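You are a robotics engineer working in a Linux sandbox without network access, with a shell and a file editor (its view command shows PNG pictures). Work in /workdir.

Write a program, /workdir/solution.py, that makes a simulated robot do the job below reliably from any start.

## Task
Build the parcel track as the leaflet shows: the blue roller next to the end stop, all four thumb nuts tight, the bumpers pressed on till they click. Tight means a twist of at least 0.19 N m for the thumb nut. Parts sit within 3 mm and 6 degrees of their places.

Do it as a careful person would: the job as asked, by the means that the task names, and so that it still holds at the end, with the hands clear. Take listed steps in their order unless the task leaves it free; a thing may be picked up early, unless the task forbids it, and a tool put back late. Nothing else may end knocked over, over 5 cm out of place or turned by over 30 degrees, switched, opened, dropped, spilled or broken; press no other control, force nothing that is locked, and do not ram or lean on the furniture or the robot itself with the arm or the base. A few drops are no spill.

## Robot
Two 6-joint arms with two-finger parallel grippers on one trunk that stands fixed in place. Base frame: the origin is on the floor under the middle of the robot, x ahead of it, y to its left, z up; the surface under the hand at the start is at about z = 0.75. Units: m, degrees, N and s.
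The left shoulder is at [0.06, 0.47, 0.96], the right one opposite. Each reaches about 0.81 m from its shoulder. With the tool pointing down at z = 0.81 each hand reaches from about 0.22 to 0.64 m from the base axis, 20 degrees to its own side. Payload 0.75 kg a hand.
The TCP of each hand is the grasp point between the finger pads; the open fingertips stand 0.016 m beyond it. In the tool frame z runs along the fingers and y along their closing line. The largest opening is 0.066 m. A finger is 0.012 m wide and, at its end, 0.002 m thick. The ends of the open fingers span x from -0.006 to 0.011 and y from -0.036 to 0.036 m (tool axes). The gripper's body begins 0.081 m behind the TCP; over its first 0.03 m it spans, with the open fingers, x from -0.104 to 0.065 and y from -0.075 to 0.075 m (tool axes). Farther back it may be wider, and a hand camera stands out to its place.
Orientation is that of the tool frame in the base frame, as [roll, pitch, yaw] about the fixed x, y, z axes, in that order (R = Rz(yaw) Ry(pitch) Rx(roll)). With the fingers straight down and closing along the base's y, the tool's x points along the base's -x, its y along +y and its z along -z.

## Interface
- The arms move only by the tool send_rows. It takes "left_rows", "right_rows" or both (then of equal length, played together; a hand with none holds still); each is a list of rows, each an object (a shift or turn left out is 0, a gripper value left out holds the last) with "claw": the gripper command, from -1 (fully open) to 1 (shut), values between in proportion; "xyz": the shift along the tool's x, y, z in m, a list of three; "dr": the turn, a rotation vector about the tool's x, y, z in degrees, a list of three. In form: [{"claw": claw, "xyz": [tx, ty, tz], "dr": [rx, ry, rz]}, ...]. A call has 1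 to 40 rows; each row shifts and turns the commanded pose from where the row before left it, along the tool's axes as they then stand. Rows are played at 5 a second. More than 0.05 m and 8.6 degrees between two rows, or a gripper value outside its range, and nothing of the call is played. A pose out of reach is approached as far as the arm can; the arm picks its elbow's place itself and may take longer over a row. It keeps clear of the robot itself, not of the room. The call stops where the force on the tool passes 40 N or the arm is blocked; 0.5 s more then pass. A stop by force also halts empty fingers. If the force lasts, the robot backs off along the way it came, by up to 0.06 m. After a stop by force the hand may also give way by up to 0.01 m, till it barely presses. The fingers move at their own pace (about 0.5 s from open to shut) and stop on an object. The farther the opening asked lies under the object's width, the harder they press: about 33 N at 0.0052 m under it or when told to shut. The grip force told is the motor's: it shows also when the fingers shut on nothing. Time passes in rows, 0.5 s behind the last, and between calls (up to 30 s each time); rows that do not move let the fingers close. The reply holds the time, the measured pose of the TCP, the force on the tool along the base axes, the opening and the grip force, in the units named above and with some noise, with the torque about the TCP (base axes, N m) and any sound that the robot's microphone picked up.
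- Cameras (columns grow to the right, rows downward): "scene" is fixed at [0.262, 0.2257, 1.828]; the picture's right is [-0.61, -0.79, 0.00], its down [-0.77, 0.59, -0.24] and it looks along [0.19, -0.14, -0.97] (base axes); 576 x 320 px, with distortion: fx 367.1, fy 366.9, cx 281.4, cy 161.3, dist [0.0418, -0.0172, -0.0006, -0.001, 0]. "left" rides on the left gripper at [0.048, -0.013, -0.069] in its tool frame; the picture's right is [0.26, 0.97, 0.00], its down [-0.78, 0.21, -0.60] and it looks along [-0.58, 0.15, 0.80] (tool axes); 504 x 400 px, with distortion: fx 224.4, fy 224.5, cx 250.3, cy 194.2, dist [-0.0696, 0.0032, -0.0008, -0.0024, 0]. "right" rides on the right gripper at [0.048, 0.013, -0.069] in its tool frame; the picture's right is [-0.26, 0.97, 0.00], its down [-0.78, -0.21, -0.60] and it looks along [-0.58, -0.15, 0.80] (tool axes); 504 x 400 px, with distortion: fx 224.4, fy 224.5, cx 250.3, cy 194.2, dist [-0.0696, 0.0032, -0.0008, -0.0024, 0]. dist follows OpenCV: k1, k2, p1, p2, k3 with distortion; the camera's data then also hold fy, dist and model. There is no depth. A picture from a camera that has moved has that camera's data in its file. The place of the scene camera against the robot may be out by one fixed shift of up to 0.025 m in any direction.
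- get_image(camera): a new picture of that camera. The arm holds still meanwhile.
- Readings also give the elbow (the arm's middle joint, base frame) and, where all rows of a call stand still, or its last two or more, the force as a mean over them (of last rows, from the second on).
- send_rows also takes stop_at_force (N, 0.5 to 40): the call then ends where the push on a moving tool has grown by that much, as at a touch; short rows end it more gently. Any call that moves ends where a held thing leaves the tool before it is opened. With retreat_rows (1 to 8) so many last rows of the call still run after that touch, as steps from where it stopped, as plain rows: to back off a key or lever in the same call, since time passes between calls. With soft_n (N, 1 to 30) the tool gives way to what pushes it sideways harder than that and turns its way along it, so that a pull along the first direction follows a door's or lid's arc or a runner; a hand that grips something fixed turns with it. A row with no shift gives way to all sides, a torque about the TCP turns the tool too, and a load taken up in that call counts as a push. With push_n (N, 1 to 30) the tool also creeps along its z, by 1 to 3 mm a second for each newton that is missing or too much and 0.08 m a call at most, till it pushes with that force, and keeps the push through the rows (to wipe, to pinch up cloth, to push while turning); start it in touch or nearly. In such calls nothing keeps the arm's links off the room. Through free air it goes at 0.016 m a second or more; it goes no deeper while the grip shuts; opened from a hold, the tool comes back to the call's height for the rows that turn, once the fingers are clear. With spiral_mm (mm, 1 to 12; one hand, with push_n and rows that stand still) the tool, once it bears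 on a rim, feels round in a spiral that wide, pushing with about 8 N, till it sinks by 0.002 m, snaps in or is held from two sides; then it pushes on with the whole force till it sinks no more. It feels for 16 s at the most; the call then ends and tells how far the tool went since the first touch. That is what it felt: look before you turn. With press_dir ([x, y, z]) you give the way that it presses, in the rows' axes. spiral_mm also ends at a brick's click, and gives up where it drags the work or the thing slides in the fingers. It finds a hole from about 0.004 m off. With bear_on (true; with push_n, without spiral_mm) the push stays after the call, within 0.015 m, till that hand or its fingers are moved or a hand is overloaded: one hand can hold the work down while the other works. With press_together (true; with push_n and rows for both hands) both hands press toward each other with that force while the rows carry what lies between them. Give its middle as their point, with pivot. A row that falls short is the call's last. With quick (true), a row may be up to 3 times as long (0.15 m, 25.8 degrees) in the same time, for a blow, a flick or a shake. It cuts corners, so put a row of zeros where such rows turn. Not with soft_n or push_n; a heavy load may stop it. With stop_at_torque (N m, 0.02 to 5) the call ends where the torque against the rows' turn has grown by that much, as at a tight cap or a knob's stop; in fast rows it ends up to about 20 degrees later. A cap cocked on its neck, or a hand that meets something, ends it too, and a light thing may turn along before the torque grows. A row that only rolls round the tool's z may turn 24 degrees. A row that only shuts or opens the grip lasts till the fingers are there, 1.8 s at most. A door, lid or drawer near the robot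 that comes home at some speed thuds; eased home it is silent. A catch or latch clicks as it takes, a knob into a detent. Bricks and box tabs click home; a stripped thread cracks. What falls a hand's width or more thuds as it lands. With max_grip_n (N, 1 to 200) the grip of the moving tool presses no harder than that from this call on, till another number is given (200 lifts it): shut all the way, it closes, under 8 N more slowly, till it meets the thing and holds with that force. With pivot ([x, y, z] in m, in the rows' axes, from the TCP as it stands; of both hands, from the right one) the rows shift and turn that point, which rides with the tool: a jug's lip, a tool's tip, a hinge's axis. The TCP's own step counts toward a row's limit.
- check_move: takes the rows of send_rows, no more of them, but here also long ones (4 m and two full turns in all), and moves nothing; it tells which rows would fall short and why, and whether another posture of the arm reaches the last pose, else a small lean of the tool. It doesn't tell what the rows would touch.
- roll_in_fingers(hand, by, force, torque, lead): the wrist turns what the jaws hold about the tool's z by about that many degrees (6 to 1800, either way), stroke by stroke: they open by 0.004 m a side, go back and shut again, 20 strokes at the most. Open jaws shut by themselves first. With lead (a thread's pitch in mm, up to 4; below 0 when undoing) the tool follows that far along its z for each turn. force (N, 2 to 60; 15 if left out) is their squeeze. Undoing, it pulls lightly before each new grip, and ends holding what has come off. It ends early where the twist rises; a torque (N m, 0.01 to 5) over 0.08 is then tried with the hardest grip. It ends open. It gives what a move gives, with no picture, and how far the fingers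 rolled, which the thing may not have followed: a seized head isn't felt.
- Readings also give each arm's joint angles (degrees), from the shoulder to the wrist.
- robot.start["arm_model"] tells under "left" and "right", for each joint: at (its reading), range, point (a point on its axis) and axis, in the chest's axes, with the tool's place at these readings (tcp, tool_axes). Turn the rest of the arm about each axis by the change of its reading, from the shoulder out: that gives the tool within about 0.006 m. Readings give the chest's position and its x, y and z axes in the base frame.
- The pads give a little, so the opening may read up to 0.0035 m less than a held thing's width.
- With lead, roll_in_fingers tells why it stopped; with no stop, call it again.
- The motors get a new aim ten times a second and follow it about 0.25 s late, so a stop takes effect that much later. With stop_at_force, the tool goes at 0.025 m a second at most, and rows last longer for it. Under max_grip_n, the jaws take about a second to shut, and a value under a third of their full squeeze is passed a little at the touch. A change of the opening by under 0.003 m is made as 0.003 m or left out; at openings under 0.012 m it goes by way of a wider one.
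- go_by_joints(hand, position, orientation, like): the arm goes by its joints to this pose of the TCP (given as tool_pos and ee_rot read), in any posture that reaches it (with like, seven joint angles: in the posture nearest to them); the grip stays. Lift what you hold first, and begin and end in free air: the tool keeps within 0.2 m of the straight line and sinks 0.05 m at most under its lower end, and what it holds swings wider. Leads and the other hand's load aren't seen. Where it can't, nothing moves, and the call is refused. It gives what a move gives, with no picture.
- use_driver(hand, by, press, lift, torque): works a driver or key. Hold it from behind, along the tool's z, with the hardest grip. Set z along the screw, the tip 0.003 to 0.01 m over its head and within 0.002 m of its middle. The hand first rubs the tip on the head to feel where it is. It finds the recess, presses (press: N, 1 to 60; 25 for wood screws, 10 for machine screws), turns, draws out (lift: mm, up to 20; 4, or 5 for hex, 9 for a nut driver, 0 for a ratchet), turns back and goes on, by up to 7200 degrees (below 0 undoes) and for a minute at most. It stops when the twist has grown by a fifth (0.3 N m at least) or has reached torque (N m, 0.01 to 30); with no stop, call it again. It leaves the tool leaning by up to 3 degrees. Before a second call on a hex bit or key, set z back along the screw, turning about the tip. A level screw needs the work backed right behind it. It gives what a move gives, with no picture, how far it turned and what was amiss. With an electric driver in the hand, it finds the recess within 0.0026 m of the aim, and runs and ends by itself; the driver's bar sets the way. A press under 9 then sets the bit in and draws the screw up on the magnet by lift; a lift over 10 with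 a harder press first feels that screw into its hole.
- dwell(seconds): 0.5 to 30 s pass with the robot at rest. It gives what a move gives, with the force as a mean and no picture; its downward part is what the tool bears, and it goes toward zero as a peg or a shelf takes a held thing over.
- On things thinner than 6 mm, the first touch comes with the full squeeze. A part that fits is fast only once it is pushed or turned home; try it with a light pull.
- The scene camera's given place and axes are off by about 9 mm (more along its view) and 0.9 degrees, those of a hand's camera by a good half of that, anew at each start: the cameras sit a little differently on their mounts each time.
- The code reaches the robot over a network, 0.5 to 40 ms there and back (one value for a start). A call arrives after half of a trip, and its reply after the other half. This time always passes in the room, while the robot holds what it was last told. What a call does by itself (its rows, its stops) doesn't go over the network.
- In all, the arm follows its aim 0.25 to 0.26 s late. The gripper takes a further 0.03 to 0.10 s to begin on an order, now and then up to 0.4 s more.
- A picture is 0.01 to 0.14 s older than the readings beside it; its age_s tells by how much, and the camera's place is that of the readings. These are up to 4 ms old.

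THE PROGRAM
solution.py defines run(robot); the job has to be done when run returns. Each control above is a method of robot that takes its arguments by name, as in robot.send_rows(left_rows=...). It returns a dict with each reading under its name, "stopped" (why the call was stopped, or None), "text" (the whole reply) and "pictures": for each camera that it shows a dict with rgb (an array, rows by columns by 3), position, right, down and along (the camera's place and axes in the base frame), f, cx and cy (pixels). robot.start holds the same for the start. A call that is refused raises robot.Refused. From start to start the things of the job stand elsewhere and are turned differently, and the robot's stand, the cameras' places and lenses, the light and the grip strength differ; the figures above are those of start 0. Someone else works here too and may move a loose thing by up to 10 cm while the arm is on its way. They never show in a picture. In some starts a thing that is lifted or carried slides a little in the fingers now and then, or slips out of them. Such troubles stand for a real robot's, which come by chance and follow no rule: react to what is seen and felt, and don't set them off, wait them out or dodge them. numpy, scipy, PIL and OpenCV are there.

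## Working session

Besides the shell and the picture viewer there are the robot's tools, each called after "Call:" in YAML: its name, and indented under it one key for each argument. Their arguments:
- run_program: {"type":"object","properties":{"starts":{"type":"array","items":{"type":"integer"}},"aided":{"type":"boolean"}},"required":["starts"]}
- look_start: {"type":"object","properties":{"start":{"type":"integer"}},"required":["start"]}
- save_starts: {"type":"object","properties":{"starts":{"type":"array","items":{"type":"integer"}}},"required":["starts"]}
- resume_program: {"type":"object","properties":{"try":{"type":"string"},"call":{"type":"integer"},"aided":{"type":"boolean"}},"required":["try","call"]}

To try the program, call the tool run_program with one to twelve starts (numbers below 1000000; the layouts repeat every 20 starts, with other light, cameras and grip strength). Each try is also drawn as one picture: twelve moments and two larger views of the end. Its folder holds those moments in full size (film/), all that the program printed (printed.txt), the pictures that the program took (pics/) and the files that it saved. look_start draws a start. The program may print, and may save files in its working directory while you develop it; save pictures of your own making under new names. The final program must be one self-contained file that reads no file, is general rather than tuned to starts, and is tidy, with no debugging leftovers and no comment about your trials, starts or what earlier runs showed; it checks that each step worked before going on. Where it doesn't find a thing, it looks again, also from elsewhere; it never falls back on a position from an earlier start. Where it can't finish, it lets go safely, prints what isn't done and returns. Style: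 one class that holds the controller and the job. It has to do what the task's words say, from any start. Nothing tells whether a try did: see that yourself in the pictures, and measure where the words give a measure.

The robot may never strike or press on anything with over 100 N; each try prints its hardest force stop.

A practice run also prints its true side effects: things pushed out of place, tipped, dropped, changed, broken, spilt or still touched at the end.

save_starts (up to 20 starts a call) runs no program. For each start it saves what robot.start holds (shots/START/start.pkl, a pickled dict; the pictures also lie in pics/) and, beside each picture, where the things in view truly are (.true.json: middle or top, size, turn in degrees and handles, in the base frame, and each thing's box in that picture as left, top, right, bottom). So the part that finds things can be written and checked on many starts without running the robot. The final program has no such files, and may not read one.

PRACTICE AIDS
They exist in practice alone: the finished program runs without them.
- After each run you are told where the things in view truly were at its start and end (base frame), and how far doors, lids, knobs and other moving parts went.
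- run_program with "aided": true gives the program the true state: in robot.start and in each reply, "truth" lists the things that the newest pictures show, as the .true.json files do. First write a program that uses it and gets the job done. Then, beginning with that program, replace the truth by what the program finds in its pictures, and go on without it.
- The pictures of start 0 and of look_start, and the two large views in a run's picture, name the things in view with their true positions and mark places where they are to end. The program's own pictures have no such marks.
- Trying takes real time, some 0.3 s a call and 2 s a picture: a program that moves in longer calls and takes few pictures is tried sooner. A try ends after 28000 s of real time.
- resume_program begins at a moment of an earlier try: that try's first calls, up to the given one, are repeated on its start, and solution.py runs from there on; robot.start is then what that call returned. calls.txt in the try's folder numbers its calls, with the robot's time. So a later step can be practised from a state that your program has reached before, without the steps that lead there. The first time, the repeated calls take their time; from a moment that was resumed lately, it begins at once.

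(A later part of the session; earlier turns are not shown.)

```bash
cd /workdir && cat src/a_geom.py src/c_vision.py
```

```text
import itertools

import cv2
import numpy as np
from scipy.linalg import block_diag
from scipy.spatial import ConvexHull
from scipy.spatial.transform import Rotation

EX, EY, EZ = np.eye(3)


# ---------------------------------------------------------------- rigid motions

def cheapest(option):
    return option[0]


def unit(v):
    return np.asarray(v, float) / np.linalg.norm(v)


def turn(axis, degrees):
    return Rotation.from_rotvec(unit(axis) * np.radians(degrees)).as_matrix()


def pose(position=(0, 0, 0), rotation=None):
    T = np.eye(4)
    T[:3, 3] = position
    if rotation is not None:
        T[:3, :3] = rotation
    return T


def inverse(T):
    return pose(-T[:3, :3].T @ T[:3, 3], T[:3, :3].T)


def carry(T, points):
    return np.asarray(points, float) @ T[:3, :3].T + T[:3, 3]


def rotvec(R):
    return Rotation.from_matrix(R).as_rotvec()


def motion(twist, centre=(0, 0, 0)):
    """The motion that turns by twist[3:] (rad) about centre and then shifts by twist[:3]."""
    R = Rotation.from_rotvec(twist[3:]).as_matrix()
    return pose(twist[:3] + np.asarray(centre) - R @ np.asarray(centre), R)


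def difference(A, B):
    """The twist about B's origin that takes pose B to pose A."""
    return np.r_[A[:3, 3] - B[:3, 3], rotvec(A[:3, :3] @ B[:3, :3].T)]


def lever(arm):
    """Maps a twist about one point to the same twist about a point that lies arm away."""
    L = np.eye(6)
    L[:3, 3:] = np.cross(np.eye(3), arm).T
    return L


def raised(T, height):
    return pose((0, 0, height)) @ T


def beside(attempt):
    """Small level shifts that wind outward from no shift at all."""
    return 0.0006 * np.sqrt(attempt) * np.array([np.cos(2.4 * attempt), np.sin(2.4 * attempt)])


def spread(mm, degrees, axes=np.eye(3)):
    """Covariance of a twist from its standard deviations along and about the given axes."""
    C = np.zeros((6, 6))
    C[:3, :3] = axes @ np.diag((np.ones(3) * mm / 1000) ** 2) @ axes.T
    C[3:, 3:] = axes @ np.diag(np.radians(np.ones(3) * degrees) ** 2) @ axes.T
    return C


# ---------------------------------------------------------------- shapes

def polyhedron(corners, paint, edges=True, step=0.003):
    """A convex solid: its planes, and points with directions along its edges."""
    corners = np.asarray(corners, float)
    planes = np.unique(np.round(ConvexHull(corners).equations, 7) + 0.0, axis=0)
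    on = np.abs(corners @ planes[:, :3].T + planes[:, 3]) < 1e-6
    points, tangents = [np.zeros((0, 3))], [np.zeros((0, 3))]
    for i, j in itertools.combinations(range(len(corners)), 2):
        if edges and (on[i] & on[j]).sum() >= 2:
            span = corners[j] - corners[i]
            n = max(1, round(np.linalg.norm(span) / step))
            points.append(corners[i] + np.outer((np.arange(n) + 0.5) / n, span))
            tangents.append(np.tile(unit(span), (n, 1)))
    return dict(planes=planes, tube=None, paint=paint, points=np.vstack(points), tangents=np.vstack(tangents),
                hull=corners)


def box(xs, ys, zs, paint, **options):
    return polyhedron(list(itertools.product(xs, ys, zs)), paint, **options)


def cylinder(a, b, radius, paint, rims=(0, 1), sides=True, step=0.003):
    """A round solid from a to b. Its side outline depends on the view and is made in outline()."""
    a, b = np.asarray(a, float), np.asarray(b, float)
    axis = unit(b - a)
    u = unit(np.cross(axis, EX if abs(axis[0]) < 0.9 else EY))
    angles = np.linspace(0, 2 * np.pi, max(14, round(2 * np.pi * radius / step)), endpoint=False)
    ring = np.outer(np.cos(angles), u) + np.outer(np.sin(angles), np.cross(axis, u))
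    n = max(2, round(np.linalg.norm(b - a) / step)) if sides else 0
    return dict(planes=np.array([np.r_[-axis, axis @ a], np.r_[axis, -axis @ b]]), tube=(a, axis, radius),
                paint=paint, spine=a + np.outer((np.arange(n) + 0.5) / max(n, 1), b - a),
                points=np.vstack([np.zeros((0, 3))] + [(a, b)[k] + radius * ring for k in rims]),
                tangents=np.vstack([np.zeros((0, 3))] + [np.cross(axis, ring) for _ in rims]),
                hull=np.vstack([a + 1.03 * radius * ring, b + 1.03 * radius * ring]))


def skin(solids, step):
    """Points all over the surfaces of some solids."""
    points = []
    for s in solids:
        for a, b, c in s["hull"][ConvexHull(s["hull"]).simplices]:
            n = int(max(np.linalg.norm(b - a), np.linalg.norm(c - a)) / step) + 2
            u, v = (w.reshape(-1, 1) for w in np.meshgrid(*[np.linspace(0, 1, n)] * 2))
            points.append(a + u * (b - a + v * (c - b)))
    points = np.vstack(points)
    points = points[np.unique(np.round(points / step), axis=0, return_index=True)[1]]
    return np.vstack([points] + [s["hull"] for s in solids])


def gap(solids, points):
    """Roughly the least distance from any of the points to some flat-faced solids."""
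    return min((points @ s["planes"][:, :3].T + s["planes"][:, 3]).max(1).min() for s in solids)


def outline(solids, eye):
    """Points and directions of all edges that may show from eye (in the solids' own frame)."""
    points, tangents = [s["points"] for s in solids], [s["tangents"] for s in solids]
    for s in solids:
        if s["tube"] is not None and len(s["spine"]):
            a, axis, radius = s["tube"]
            out = eye - a - axis * ((eye - a) @ axis)
            cosine = min(1.0, radius / np.linalg.norm(out))
            for side in (-1, 1):
                offset = cosine * unit(out) + side * np.sqrt(1 - cosine ** 2) * np.cross(axis, unit(out))
                points.append(s["spine"] + radius * offset)
                tangents.append(np.tile(axis, (len(s["spine"]), 1)))
    return np.vstack(points), np.vstack(tangents)


def cast(things, eye, rays):
    """Distance, expected colour and shininess of what each ray meets first among things = [(solids, pose)]."""
    depth, shiny = np.full(len(rays), np.inf), np.zeros(len(rays), bool)
    colour = np.full((len(rays), 3), np.nan)
    for solids, T in things:
        o, v = carry(inverse(T), eye), rays @ T[:3, :3]
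        for s in solids:
            slope, gap = v @ s["planes"][:, :3].T, s["planes"][:, :3] @ o + s["planes"][:, 3]
            t = -gap / np.where(np.abs(slope) < 1e-12, 1e-12, slope)
            entries = np.where(slope <= -1e-12, t, -np.inf)
            near, far = entries.max(1), np.where(slope > -1e-12, t, np.inf).min(1)
            side = np.zeros(len(rays), bool)
            if s["tube"] is not None:
                a, axis, radius = s["tube"]
                w, f = o - a - axis * ((o - a) @ axis), v - np.outer(v @ axis, axis)
                A, B = (f * f).sum(1) + 1e-12, f @ w
                root = B * B - A * (w @ w - radius ** 2)
                first = (-B - np.sqrt(np.abs(root))) / A
                side = first > near
                near = np.maximum(near, first)
                far = np.where(root > 0, np.minimum(far, (-B + np.sqrt(np.abs(root))) / A), -np.inf)
            hit = np.flatnonzero((near < far) & (near > 0) & (near < depth))
            if not len(hit):
                continue
            normal = s["planes"][entries[hit].argmax(1), :3]
            if s["tube"] is not None:
                normal = np.where(side[hit, None], (w + f[hit] * near[hit, None]) / radius, normal)
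            top, flank = np.array(PAINT[s["paint"]], float)
            depth[hit], shiny[hit] = near[hit], s["paint"] == "chrome"
            colour[hit] = flank + np.maximum(normal @ T[2, :3], 0)[:, None] ** 2 * (top - flank)
            if s["paint"] == "chrome":
                colour[hit] += 230 * ((normal * f[hit]).sum(1) / np.sqrt(A[hit]))[:, None] ** 12
    return depth, colour, shiny


# ---------------------------------------------------------------- pictures

def make_view(picture):
    """A picture with its lens, its given pose and its brightness-normalised colour gradients."""
    u, _, v = np.linalg.svd(np.array([picture["right"], picture["down"], picture["along"]], float).T)
    rgb = np.asarray(picture["rgb"], np.float32)
    light = cv2.GaussianBlur(rgb.mean(2), (0, 0), 3.0)[..., None] + 0.12 * rgb.mean()
    fine, coarse = ([cv2.Sobel(cv2.GaussianBlur(rgb, (0, 0), blur), cv2.CV_32F, *d, ksize=3, scale=gain / 8) / light
                     for d in ((1, 0), (0, 1))] for blur, gain in ((0.8, 1), (3.0, 1.5)))
    return dict(rgb=rgb, fine=fine, coarse=coarse, given=pose(picture["position"], u @ v),
                focal=np.array([picture["f"], picture.get("fy", picture["f"])], float),
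                centre=np.array([picture["cx"], picture["cy"]], float),
                dist=np.array(picture.get("dist", [0] * 5), float))


def project(view, Q):
    """Pixels of points given in the camera's frame; points far outside the view land far outside the picture."""
    k1, k2, p1, p2, k3 = view["dist"].tolist()
    z = np.maximum(Q[..., 2], 1e-4)
    x, y = Q[..., 0] / z, Q[..., 1] / z
    r2 = np.minimum(x * x + y * y, 2.6)
    k = 1 + r2 * (k1 + r2 * (k2 + r2 * k3)) + np.clip(2 * (p1 * y + p2 * x), -0.05, 0.05)
    bent = np.stack([x * k + p2 * r2, y * k + p1 * r2], -1)
    return bent * view["focal"] + view["centre"]


def sight(view, pixels):
    """Unit rays in the camera's frame through the given pixels."""
    pixels = np.asarray(pixels, float)
    Q = np.concatenate([(pixels - view["centre"]) / view["focal"], np.ones(pixels.shape[:-1] + (1,))], -1)
    for _ in range(12):
        Q[..., :2] += (pixels - project(view, Q)) / view["focal"]
    return Q / np.linalg.norm(Q, axis=-1, keepdims=True)


def sample(image, pixels):
    pixels = np.clip(pixels, -9, 2000).astype(np.float32)
    return cv2.remap(image, pixels[..., 0], pixels[..., 1], cv2.INTER_LINEAR)


def within(view, pixels, margin=3):
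    size = np.array(view["rgb"].shape[1::-1])
    return ((pixels > margin) & (pixels < size - 1 - margin)).all(-1)


def expected_edges(view, camera, targets, others, limit=700):
    """Edge points of the targets that should show, with their normals in the picture and their colour steps."""
    eye, to_camera = camera[:3, 3], inverse(camera)
    found = [(outline(solids, carry(inverse(T), eye)), T) for solids, T in targets]
    P = np.vstack([carry(T, o[0]) for o, T in found])
    along = np.vstack([o[1] @ T[:3, :3].T for o, T in found])
    uv = project(view, carry(to_camera, P))
    tangent = project(view, carry(to_camera, P + 1e-4 * along)) - uv
    length = np.linalg.norm(tangent, axis=1)
    distance = np.linalg.norm(P - eye, axis=1)
    keep = within(view, uv) & (length * distance > 0.2e-4 * view["focal"][0])
    if len(uv):
        keep &= sample(view["blind"], uv[None])[0] == 0
    P, uv, distance = P[keep], uv[keep], distance[keep]
    normal = tangent[keep] @ [[0, 1], [-1, 0]] / length[keep, None]
    keep = cast(targets + others, eye, (P - eye) / distance[:, None])[0] > distance - 0.0008
    P, uv, normal = P[keep], uv[keep], normal[keep]
    rays = sight(view, np.vstack([uv + 1.2 * normal, uv - 1.2 * normal])) @ camera[:3, :3].T
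    _, colour, shiny = cast(targets + others, eye, rays)
    vague = np.split(shiny | np.isnan(colour[:, 0]), 2)
    (ahead, behind), either = np.split(colour, 2), np.logical_xor(*vague)
    step = (ahead - behind) / (0.5 * (ahead + behind).mean(1, keepdims=True) + 12)
    either &= ~(np.linalg.norm(step, axis=1) > 1.0)
    step[either] = 0.3
    size = np.nan_to_num(np.linalg.norm(step, axis=1))
    keep = np.flatnonzero((size > 0.3) & ~np.logical_and(*vague))
    cells = np.c_[np.round(uv[keep] / 2.5), np.round(normal[keep] * 1.4)]
    keep = keep[np.sort(np.unique(cells, axis=0, return_index=True)[1])]
    keep = keep[np.linspace(0, len(keep) - 1, min(limit, len(keep))).astype(int)]
    return dict(P=P[keep], normal=normal[keep], step=step[keep] / size[keep, None], either=either[keep])


def response(view, edges, pixels, scale="fine"):
    """How strongly each edge's colour step, or any step where that is not known, shows at pixels (edges by
    candidates by 2), and how strongly it shows along the edge instead of across it."""
    du, dv = (sample(g, pixels) for g in view[scale])
    nu, nv = edges["normal"].astype(np.float32).T[:, :, None, None]
    value, skew = (np.where(edges["either"][:, None], 0.8 * np.sqrt(np.einsum("nkc,nkc->nk", g, g)),
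                            np.einsum("nkc,nc->nk", g, edges["step"].astype(np.float32)))
                   for g in (du * nu + dv * nv, dv * nu - du * nv))
    return value * (sample(view["blind"], pixels) == 0), np.abs(skew)


def pixel_jacobian(view, camera, P, centre):
    to_camera = inverse(camera)
    uv = project(view, carry(to_camera, P))
    moves = [np.tile(e, (len(P), 1)) for e in np.eye(3)] + [np.cross(e, P - centre) for e in np.eye(3)]
    return uv, np.stack([(project(view, carry(to_camera, P + 1e-5 * m)) - uv) / 1e-5 for m in moves], -1)


def align(view, camera, targets, others, centre, prior, tries=1500):
    """Move the targets as one body about centre till their edges lie on those of the picture.

    Returns the twist, the information that the picture gives on it, the share of the expected edges
    that were found, the same for those that mark the ends of its length, and their number."""
    rng = np.random.default_rng(0)
    values, vectors = np.linalg.eigh(prior)
    root = vectors * np.sqrt(np.maximum(values, 0))
    nothing = dict(twist=np.zeros(6), information=np.zeros((6, 6)), share=0.0, ends=0.0, count=0)

    def linear(edges, z):
        twist = root @ z
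        return pixel_jacobian(view, camera, carry(motion(twist, centre), edges["P"]), centre + twist[:3])

    def edges_at(z):
        """The edges to expect; those that alone pin down some direction count for more."""
        M = motion(root @ z, centre)
        edges = expected_edges(view, camera, [(s, M @ T) for s, T in targets], others)
        edges["P"] = carry(inverse(M), edges["P"])
        J = np.einsum("nd,ndk->nk", edges["normal"], linear(edges, z)[1]) @ root
        leverage = (J @ np.linalg.inv(J.T @ J + 0.25 * len(J) * np.eye(6) + 1e-9 * np.eye(6)) * J).sum(1)
        edges["worth"] = 0.4 + 0.6 * np.minimum(leverage * len(J) / (leverage.sum() + 1e-9), 4)
        return edges

    def refine(edges, z, windows):
        for window in windows:
            uv, J = linear(edges, z)
            J = np.einsum("nd,ndk->nk", edges["normal"], J) @ root
            offsets = np.arange(-window - 1, window + 1.01, 0.5)
            value, skew = response(view, edges, uv[:, None] + offsets[None, :, None] * edges["normal"][:, None])
            before, middle, after = value[:, :-2], value[:, 1:-1], value[:, 2:]
            peak = (middle >= before) & (middle > after) & (middle > 0.025 + 1.2 * skew[:, 1:-1])
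            merit = peak * np.sqrt(np.clip(middle, 0, 0.3)) * np.exp(-0.5 * (offsets[1:-1] / (0.7 * window)) ** 2)
            rows, k = np.arange(len(uv)), merit.argmax(1)
            a, b, c = before[rows, k], middle[rows, k], after[rows, k]
            miss = offsets[k + 1] + 0.25 * np.clip((a - c) / np.minimum(a - 2 * b + c, -1e-9), -1, 1)
            trust = (merit[rows, k] > 0) * np.clip(b / 0.1, 0, 1)
            dz = np.zeros(6)
            for _ in range(4):
                left = miss - J @ dz
                weight = trust / (1 + (left / (0.25 * window)) ** 2) ** 2
                H = (J.T * weight) @ J / (0.4 * window) ** 2
                dz = np.linalg.solve(H + np.eye(6), (J.T * weight) @ miss / (0.4 * window) ** 2 - z)
            z = z + dz
        return z, weight, (trust > 0) & (np.abs(miss - J @ dz) < 1.0)

    edges = edges_at(np.zeros(6))
    if len(edges["P"]) < 8:
        return nothing
    few = {k: v[::1 + len(v) // 260] for k, v in edges.items()}
    J = linear(few, np.zeros(6))[1] @ root
    wander = np.sqrt((J ** 2).sum((1, 2)).mean())
    guesses = [np.zeros(6)]
    if wander > 1.5:
        Q = carry(inverse(camera), few["P"]).astype(np.float32)
        moves = (np.array([lever(arm)[:3] for arm in few["P"] - centre]) @ root).astype(np.float32)
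        moves = np.einsum("dc,ndk->nkc", camera[:3, :3].astype(np.float32), moves)
        pool = np.vstack([np.zeros(6), 1.3 * rng.standard_normal((tries, 6))])
        for reach, narrowing in ((1, 0.35), (0.35, 0.18), (0.18, 0.08), (0.08, 0.04), (0, None)):
            if narrowing and reach * wander < 1:
                continue
            value, skew = response(view, few, project(view, Q[:, None] + pool.astype(np.float32) @ moves),
                                   "coarse" if reach * wander > 4 else "fine")
            score = few["worth"] @ np.clip(value - 0.7 * skew, -0.02, 0.1) / 0.1 - (pool ** 2).sum(1)
            best = pool[np.argsort(-score)[:40]]
            if narrowing:
                pool = np.vstack([best, np.repeat(best, tries // 40, 0)
                                  + narrowing * rng.standard_normal((tries // 40 * 40, 6))])
        for z in best:
            if len(guesses) < 6 and all(np.sqrt(((J @ (z - g)) ** 2).sum(1).mean()) > 2 for g in guesses):
                guesses.append(z)
    fits = [refine(few, z, (5, 4, 3, 2.5, 2)) for z in guesses]
    z = max(fits, key=lambda f: f[1] @ few["worth"] - 0.5 * f[0] @ f[0])[0]
    for windows in ((3, 2.5, 2), (2, 2, 2)):
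        edges = edges_at(z)
        if len(edges["P"]) < 8:
            return nothing
        z, weight, good = refine(edges, z, windows)
    uv, J = linear(edges, z)
    J = np.einsum("nd,ndk->nk", edges["normal"], J)
    information = (J.T * weight) @ J / (0.4 ** 2 * (1 + weight.sum() / 25))
    lengthwise = np.abs(J[:, :3] @ motion(root @ z)[:3, :3] @ targets[0][1][:3, 0]) / np.linalg.norm(J[:, :3], axis=1)
    marks = lengthwise > 0.15
    return dict(twist=root @ z, information=information, share=float(np.average(good, weights=edges["worth"])),
                ends=(good & marks).sum() / max(marks.sum(), 4), count=int(good.sum()), middle=edges["P"].mean(0), pixels=uv, good=good, far=float(np.linalg.norm(z)))


def tone(colours):
    """Colours on logarithmic scales: brightness, from blue to yellow, and from green to purple."""
    r, g, b = np.moveaxis(np.log(np.asarray(colours, np.float32) + 8), -1, 0)
    return np.stack([(r + g + b) / 3, 1.13 * r - 0.28 * g - 0.85 * b, 1.13 * r - 1.98 * g + 0.85 * b], -1)


def search(view, camera, solids, height, region, turns, cell, bench=None, cues=(1, 1, 1)):
    """Look for a thing that lies on the mat, by comparing the picture's ground plan with rendered templates.

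    region is ((x from, x to), (y from, y to)), and cues weigh brightness and hues. Once the bench's pose is known,
    only its mat counts as ground. Returns the scores and poses of the best matches."""
    eye, radius = camera[:3, 3], max(np.linalg.norm(s["hull"], axis=1).max() for s in solids) + 0.012
    xs, ys = (np.arange(a - radius, b + radius, cell) for a, b in region)
    grid = np.stack(np.meshgrid(xs, ys, [height], indexing="ij"), -1)[:, :, 0]
    pixels = project(view, carry(inverse(camera), grid))
    seen = ground = within(view, pixels) & (sample(view["blind"], pixels) == 0)
    if bench is not None:
        behind = carry(inverse(bench), eye + (grid - eye) * (eye[2] - MAT_TOP) / (eye[2] - height))
        ground = seen & inside(behind, np.add(MAT, (0.005, -0.005)))
    if ground.sum() < 500:
        return []

    def contrast(colours):
        if bench is not None:
            return tone(colours) - np.median(tone(colours)[ground], axis=0)
        return tone(colours) - tone(cv2.medianBlur(np.clip(colours, 0, 255).astype(np.uint8), 2 * round(0.05 / cell) + 1))

    def slide(image, kernel):
        return cv2.filter2D(np.float32(image), -1, np.ascontiguousarray(kernel, np.float32), borderType=cv2.BORDER_CONSTANT)

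    plan = contrast(sample(view["rgb"], pixels)) * seen[..., None] * cues
    power, middle = (plan ** 2).sum(-1), np.r_[np.mean(region, axis=1), height]
    steps = np.arange(-round(radius / cell), round(radius / cell) + 1) * cell
    patch = np.stack(np.meshgrid(steps, steps, [0], indexing="ij"), -1)[:, :, 0]
    rays = (patch + middle - eye).reshape(-1, 3)
    rays /= np.linalg.norm(rays, axis=1, keepdims=True)
    blur = max(0.6, 0.7 * np.linalg.norm(middle - eye) / view["focal"][0] / cell)
    best, which = np.zeros(seen.shape), np.zeros(seen.shape, int)
    for k, R in enumerate(turns):
        colour = cast([(solids, pose(middle, R))], eye, rays)[1].reshape(patch.shape)
        body = np.float32(~np.isnan(colour[..., 0]))
        colour[body == 0] = PAINT["mat"][0]
        template = cv2.GaussianBlur(colour, (0, 0), blur)
        template = (contrast(template) if bench is None else tone(template) - tone(PAINT["mat"][0])) * cues
        window = cv2.dilate(body, disc(round(0.007 / cell)))
        energy = (template ** 2).sum(-1) * window
        match = sum(slide(plan[..., c], template[..., c] * window) for c in range(3))
        score = 2 * match / (slide(power, body) + slide(power * ground, window - body)
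                             + 0.5 * (slide(seen, energy) + energy.sum()) + 1e-6)
        which[score > best] = k
        best = np.maximum(best, score)
    peaks = inside(grid, region) & (best > 0.25) & (best >= cv2.dilate(best, disc(3)))
    order = np.argsort(-best[peaks])[:60]
    return [(score, pose(point, turns[k]))
            for score, point, k in zip(best[peaks][order], grid[peaks][order], which[peaks][order])]


def inside(points, region):
    return np.all([(points[..., k] >= a) & (points[..., k] <= b) for k, (a, b) in enumerate(region)], axis=0)


def silhouette(view, camera, things, margin):
    """A mask over what some things hide in a picture, grown by so many pixels."""
    mask = np.zeros(view["rgb"].shape[:2], np.uint8)
    for solids, T in things:
        for solid in solids:
            corners = carry(inverse(camera) @ T, solid["hull"])
            ahead = corners[:, 2] > 0.004
            if ahead.all() or (len(corners) > 8 and ahead.sum() > 2):
                pixels = np.clip(project(view, corners[ahead]), -9000, 9000).astype(np.int32)
                cv2.fillConvexPoly(mask, cv2.convexHull(pixels), 1)
    return cv2.dilate(mask, disc(margin))


def disc(radius):
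    return cv2.getStructuringElement(cv2.MORPH_ELLIPSE, (2 * radius + 1, 2 * radius + 1))
```

```bash
cd /workdir && cat src/b_arm.py src/d_parts.py
```

```text
# ---------------------------------------------------------------- arm

HANDS = ("left", "right")
SIDE = {"left": 1, "right": -1}
SENSE = {"left": np.array([-1, 1, 1, -1, 1, -1]), "right": np.ones(6)}
UPPER_ARM, FOREARM, WRIST = np.array([0.05955, 0, 0.3]), 0.3, 0.1998
REACH, STRAIGHTEST, STRAIGHT = 0.6015, np.radians(25.2), 11.2
TRUNK_FRONT, TRUNK_TOP = 0.179, 0.84
DOWN, FINGERTIP = np.diag([-1.0, 1.0, -1.0]), np.array([(-0.0022, 0, 0.016), (0.0071, 0, 0.016)])
JOINT_RANGE = np.radians([[-100, -60, 14, -150, 6, -168], [100, 68, 160, 150, 120, 168]])
STIFFNESS = np.array([100, 265, 227, 20, 40, 15.0])
DEAD_ZONE = np.radians([0.03, 0.03, 0.05, 0.1, 0.07, 0.15])


def other(hand):
    return HANDS[hand == HANDS[0]]


def shoulder(hand):
    return pose((0.06, 0.47 * SIDE[hand], 0.96))


def claw_for(opening):
    return float(np.clip(1 - opening / 0.033, -1, 1))


def about_y(angle):
    c, s = np.cos(angle), np.sin(angle)
    return np.array([[c, 0, s], [0, 1, 0], [-s, 0, c]])


def about_z(angle):
    c, s = np.cos(angle), np.sin(angle)
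    return np.array([[c, -s, 0], [s, c, 0], [0, 0, 1]])


def chain(q):
    """The tool's pose from the shoulder, and the twist that each joint gives it."""
    upper = about_z(q[0]) @ about_y(q[1])
    fore = upper @ about_y(q[2]) @ about_z(q[3])
    tool = fore @ about_y(q[4]) @ about_z(q[5])
    elbow = upper @ UPPER_ARM
    wrist = elbow + FOREARM * fore[:, 2]
    tip = wrist + WRIST * tool[:, 2]
    axes = np.array([EZ, upper[:, 1], upper[:, 1], fore[:, 2], fore[:, 1], tool[:, 2]])
    levers = np.array([tip, tip, tip - elbow, tip - wrist, tip - wrist, tip - wrist])
    return pose(tip, tool), np.vstack([np.cross(axes, levers).T, axes.T])


def joints_for(T):
    """Joint angles for a tool pose given from the shoulder, elbow up; None where it is out of reach."""
    w = T[:3, 3] - WRIST * T[:3, 2]
    upper, crook = np.linalg.norm(UPPER_ARM), np.arctan2(UPPER_ARM[0], UPPER_ARM[2])
    cosine = (w @ w - upper ** 2 - FOREARM ** 2) / (2 * upper * FOREARM)
    if w @ w > REACH ** 2 or cosine < -1:
        return None
    bend = np.arccos(cosine)
    waist = np.arctan2(w[1], w[0])
    lift = np.arctan2(np.hypot(w[0], w[1]), w[2]) - np.arctan2(FOREARM * np.sin(bend), upper + FOREARM * cosine)
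    M = (about_z(waist) @ about_y(lift + bend)).T @ T[:3, :3]
    return np.array([waist, lift - crook, bend + crook, np.arctan2(M[1, 2], M[0, 2]),
                     np.arccos(np.clip(M[2, 2], -1, 1)), np.arctan2(M[2, 1], -M[2, 0])])


def friction_band(q):
    """How far each joint rests from its command after it has risen (first row) and fallen (second row)."""
    load = -chain(q)[1][2]
    return np.radians([(-0.11, -0.4, -0.3, -0.15, -0.13, -0.12) + load * (0, 1.45, 1.5, 4.5, 1.5, 0),
                       (0.14, 0.15, 0.0, 0.08, 0.12, 0.1) + load * (0, 3.5, 2.6, 4.5, 1.5, 0)])


def finger(side, opening):
    """One finger in the tool's frame; only the sharp outline near its tip counts as edges."""
    def placed(mm):
        return np.array(mm, float) / 1000 * (1, side, 1) + (0, side * opening / 2, 0)

    heel, toe, back = (-2.2, 0, 16), (7.1, 0, 16), (7.1, 3.1, 16)
    wedge = polyhedron(placed([heel, toe, back, (-2.2, 2, 16), (-25.5, 6.35, -50), (-25.5, 18, -50),
                               (15.65, 20.3, -25), (15.65, 5, -25), (12, 7, -50), (12, 24, -50)]), "robot", edges=False)
    lines = [placed(line) for line in ((heel, (-16.2, 3.8, -23.6)), (heel, toe), (back, (13.9, 16.9, -16.8)))]
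    wedge["points"] = np.vstack([np.linspace(a, b, n)[1:-1] for (a, b), n in zip(lines, (42, 14, 42))])
    wedge["tangents"] = np.vstack([[unit(b - a)] * n for (a, b), n in zip(lines, (40, 12, 40))])
    section = ((15.65, -25), (21.5, -42), (24, -50), (21, -58), (12, -85), (-24, -85), (-28, -58), (-25.5, -50))
    root = polyhedron(placed([(x, y, z) for x, z in section for y in (2 - z / 11, 20.3 if z > -30 else 27)]),
                      "robot", edges=False)
    return [wedge, root]


def palm(hand):
    """Finger rail, motor housing, the block on its back, and the hand camera on its bracket, in the tool's frame."""
    y = -13 * SIDE[hand]
    spans = [((-32, 28), (-75, 75), (-115, -81)), ((-36, 32), (-40, 40), (-200, -115)),
             ((-104, -36), (-27, 27), (-135, -81)), ((26, 52), (y - 6, y + 6), (-94, -78))]
    R = turn(EZ, -15 * SIDE[hand]) @ turn(EY, -37)
    camera = (48, y, -69) + np.array(list(itertools.product((-9, 9), (-9, 9), (-18, -0.5)))) @ R.T
    return ([box(*(np.array(span) / 1000), "robot", edges=False) for span in spans]
            + [polyhedron(camera / 1000, "robot", edges=False)])


FINGER_SKIN, PALM_SKIN = skin(finger(1, 0), 0.0035), {hand: skin(palm(hand), 0.008) for hand in HANDS}


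# ---------------------------------------------------------------- the kit

# Colours of each material's top and flank in a picture whose mat is as bright as given here.
PAINT = dict(mat=((100, 114, 110), (73, 76, 73)), table=((150, 142, 105), (100, 95, 70)),
             wood=((140, 110, 70), (95, 75, 48)), robot=((35, 35, 35), (30, 30, 30)),
             rail=((145, 153, 156), (65, 72, 73)), floor=((69, 75, 78), (32, 37, 36)),
             chrome=((190, 192, 192), (135, 138, 138)),
             steel=((185, 190, 190), (135, 140, 140)), peg=((130, 136, 134), (93, 97, 95)),
             black=((35, 38, 38), (35, 38, 38)), blue=((63, 107, 175), (38, 62, 100)),
             guide=((200, 170, 60), (125, 105, 35)), hole=((60, 50, 15), (60, 50, 15)),
             nut=((43, 45, 47), (36, 38, 40)), bore=((11, 12, 13), (11, 12, 13)),
             brass=((160, 125, 40), (75, 56, 22)),
             bumper=((194, 99, 45), (165, 84, 38)), stop=((155, 60, 51), (135, 50, 42)))

# The frame's origin is its middle at the height of the rails' tops; x runs across it and y along it.
MAT, MAT_TOP, RAIL_TOP = ((-0.25, 0.124), (-0.44, 0.44)), 0.758, 0.804
RAIL_X, STUD_Y, PEG_Y, STOP_Y = 0.076, 0.115, 0.184, -0.182
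SLOT_Y = 0.046 * np.arange(3, -4, -1)
STUD_TOP, PEG_TOP, FLOOR, STOP_DEPTH, ROLLER_ENTRY = 0.0235, 0.017, -0.0365, 0.026, 0.021

# Heights over its seat at which a nut meets the stud and its thread, the thread's pitch, and the twist asked for.
NUT_ENTRY, THREAD, PITCH, TIGHT = 0.0095, 0.006, 0.001, 0.19

# The tilts at which a nut can rest on the mat with the heights of its middle, the steps in which it is righted,
# and how far its knob is from its middle.
NUT_RESTS, NEXT_TILT, KNOB = {0: 0.009, 43: 0.011, 90: 0.0124, 180: 0.009}, {180: 90, 90: 0, 43: 0}, 0.003


def frame_solids():
    bottom, groove = MAT_TOP - RAIL_TOP, -0.012
    solids = [box((-0.068, 0.068), (-0.2, 0.2), (bottom, FLOOR), "floor")]
    for x in (-RAIL_X, RAIL_X):
        xs = (x - 0.008, x + 0.008)
        sides = [[(0.2, groove), (0.2, 0)]]
        for y in SLOT_Y:
            sides += [[(y + s * 0.0047, groove), (y + s * 0.0047, -0.004), (y + s * 0.0063, 0)] for s in (1, -1)]
        sides += [[(STOP_Y + s * 0.0036, groove), (STOP_Y + s * 0.0036, -0.003), (STOP_Y + s * 0.0055, 0)]
                  for s in (1, -1)] + [[(-0.2, groove), (-0.2, 0)]]
        solids += [polyhedron([(a, b, c) for a in xs for b, c in first + second], "rail")
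                   for first, second in zip(sides[::2], sides[1::2])]
        solids += [box(xs, (-0.2, 0.2), (bottom, -STOP_DEPTH), "rail"),
                   box(xs, (STOP_Y + 0.0036, 0.2), (-STOP_DEPTH, groove), "rail"),
                   box(xs, (-0.2, STOP_Y - 0.0036), (-STOP_DEPTH, groove), "rail"),
                   box(np.sign(x) * np.array([0.0845, 0.087]), (STOP_Y - 0.012, STOP_Y + 0.012), (bottom, 0), "rail")]
        solids += [cylinder((x, y, 0), (x, y, STUD_TOP), 0.0025, "steel", step=0.0015) for y in (-STUD_Y, STUD_Y)]
        solids.append(cylinder((x, PEG_Y, 0), (x, PEG_Y, PEG_TOP), 0.0037, "peg", rims=(0,), step=0.0015))
    return solids


def bench_solids():
    """Mat, table and the ledge behind them, in the axes that the frame has at first."""
    top = MAT_TOP - RAIL_TOP
    return [box(*MAT, (top - 0.008, top), "mat", edges=False),
            box((-0.272, 0.15), (-0.8, 0.8), (top - 0.05, top - 0.008), "table", edges=False),
            box((0.124, 0.133), (-0.44, 0.44), (top, top + 0.026), "wood", edges=False)]


def roller_solids(paint):
    return [cylinder((-0.0642, 0, 0), (0.0642, 0, 0), 0.013, paint, step=0.002),
            cylinder((-0.066, 0, 0), (0.066, 0, 0), 0.0108, paint, sides=False, step=0.001),
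            cylinder((-0.0662, 0, 0), (0.0662, 0, 0), 0.0093, "black", sides=False, step=0.0015),
            cylinder((-0.0828, 0, 0), (0.0828, 0, 0), 0.0039, "chrome", step=0.0015)]


def bore(x, mouth, radius, paint):
    return cylinder((x, 0, 0.75 * mouth), (x, 0, 1.006 * mouth), radius, paint, rims=(1,), sides=False, step=0.001)


# Each part has its origin in its middle, its length along x and its width, between the fingers, along y.
# It looks the same when turned about spins, and counts as found where its template matches with that score.
KINDS = dict(
    stop=dict(title="end stop",
              solids=[box((-0.0824, 0.0824), (-0.0024, 0.0024), (-0.0304, 0.0304), "stop")],
              count=1, size=(0.166, 0.006, 0.062), spins=None, score=0.64),
    guide=dict(title="side guide",
               solids=[box((-0.155, 0.155), (-0.0075, 0.0075), (-0.007, 0.007), "guide")]
               + [bore(x, 0.007, 0.0037, "hole") for x in (-STUD_Y, STUD_Y)],
               count=2, size=(0.31, 0.015, 0.014), spins=None, score=0.66),
    blue=dict(title="blue roller",
              solids=roller_solids("blue"), count=1, size=(0.166, 0.026, 0.026), spins=EX, score=0.6),
    steel=dict(title="steel roller",
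               solids=roller_solids("chrome"), count=6, size=(0.166, 0.026, 0.026), spins=EX, score=0.53),
    bumper=dict(title="bumper",
                solids=[cylinder((0, 0, -0.01), (0, 0, 0.008), 0.0139, "bumper", step=0.001),
                        cylinder((0, 0, -0.011), (0, 0, 0.01), 0.012, "bumper", sides=False, step=0.001),
                        cylinder((0, 0, 0.01), (0, 0, 0.011), 0.008, "bumper", rims=(1,), sides=False, step=0.001)],
                count=2, size=(0.028, 0.028, 0.022), spins=EZ, score=0.78),
    nut=dict(title="thumb nut",
             solids=[cylinder((0, 0, -0.003), (0, 0, 0.008), 0.0126, "nut", step=0.001),
                     cylinder((0, 0, -0.0035), (0, 0, 0.009), 0.0116, "nut", sides=False, step=0.001),
                     cylinder((0, 0, -0.009), (0, 0, -0.0035), 0.0068, "brass", rims=(0,), step=0.001),
                     bore(0, 0.009, 0.0032, "bore"), bore(0, -0.009, 0.0032, "bore")],
             count=4, size=(0.025, 0.025, 0.018), spins=EZ, score=0.78))


def postures(kind, toppled):
    """The heights of its middle at which a part may lie on the mat, each with the turns that it may have there."""
    if KINDS[kind]["spins"] is not EZ:
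        return [(KINDS[kind]["size"][2] / 2, [turn(EZ, yaw) for yaw in range(0, 180, 5 if kind == "guide" else 10)])]
    if kind != "nut" or not toppled:
        return [(KINDS[kind]["size"][2] / 2, [np.eye(3)])]
    return [(height, [turn(EZ, yaw) @ turn(EY, tilt) for yaw in range(0, 360, 15 if tilt % 180 else 360)])
            for tilt, height in NUT_RESTS.items()]


def variants(kind):
    """Turns that leave a part looking the same and that a grasp may make use of."""
    if kind in ("nut", "bumper"):
        return [pose(rotation=turn(EZ, a)) for a in range(0, 360, 10)]
    rolls = range(-36, 37, 4) if kind in ("steel", "blue") else [0]
    return [pose(rotation=turn(EZ, a) @ turn(EX, b)) for a in (0, 180) for b in rolls]


def pinch(point, lean, depth):
    """The pose of a leaning tool whose fingertips reach so far past a point."""
    R = turn(EY, -lean) @ DOWN
    return pose(point - R @ (0.0025, 0, 0.016 - depth), R)


def grasp(kind, lean, offset=0.0, roll=0.0):
    """The tool's pose on a part: leaning along it, offset from its middle and rolled about its length."""
    height, depth, lowest = dict(steel=(0, 0.007, -0.008), blue=(0, 0.007, -0.008), stop=(0.021, 0.008, 0.011),
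                                 guide=(0, 0.005, -0.0045), nut=(KNOB, 0.007, -0.005),
                                 bumper=(0.002, 0.008, -0.006))[kind]
    if roll:
        depth, lowest = 0.008, -1
    T = pinch((offset, 0, height), lean, depth)
    T[2, 3] += max(0, lowest - carry(T, FINGERTIP)[:, 2].min())
    return pose(rotation=turn(EX, roll)) @ T


def tipping_grasps(first, last, leans=(10, 5, 0, 15, 20), depths=(0.006, 0.004, 0.002)):
    """Grasps with their costs that lean one way on a nut at its first tilt, and the other way at its last."""
    return [(0.012 / depth, pose(rotation=turn(EZ, 90 - 90 * side))
             @ pinch(KNOB * EZ, lean + side * (first + last) / 2, depth))
            for depth in depths for lean in leans for side in (1, -1)]


def level(T, kind):
    """The pose of a part that lies flat, with the heading and place that T has."""
    heading = np.arctan2(T[1, 0], T[0, 0]) if kind not in ("nut", "bumper") else 0.0
    return pose(T[:3, 3], about_z(heading))
```

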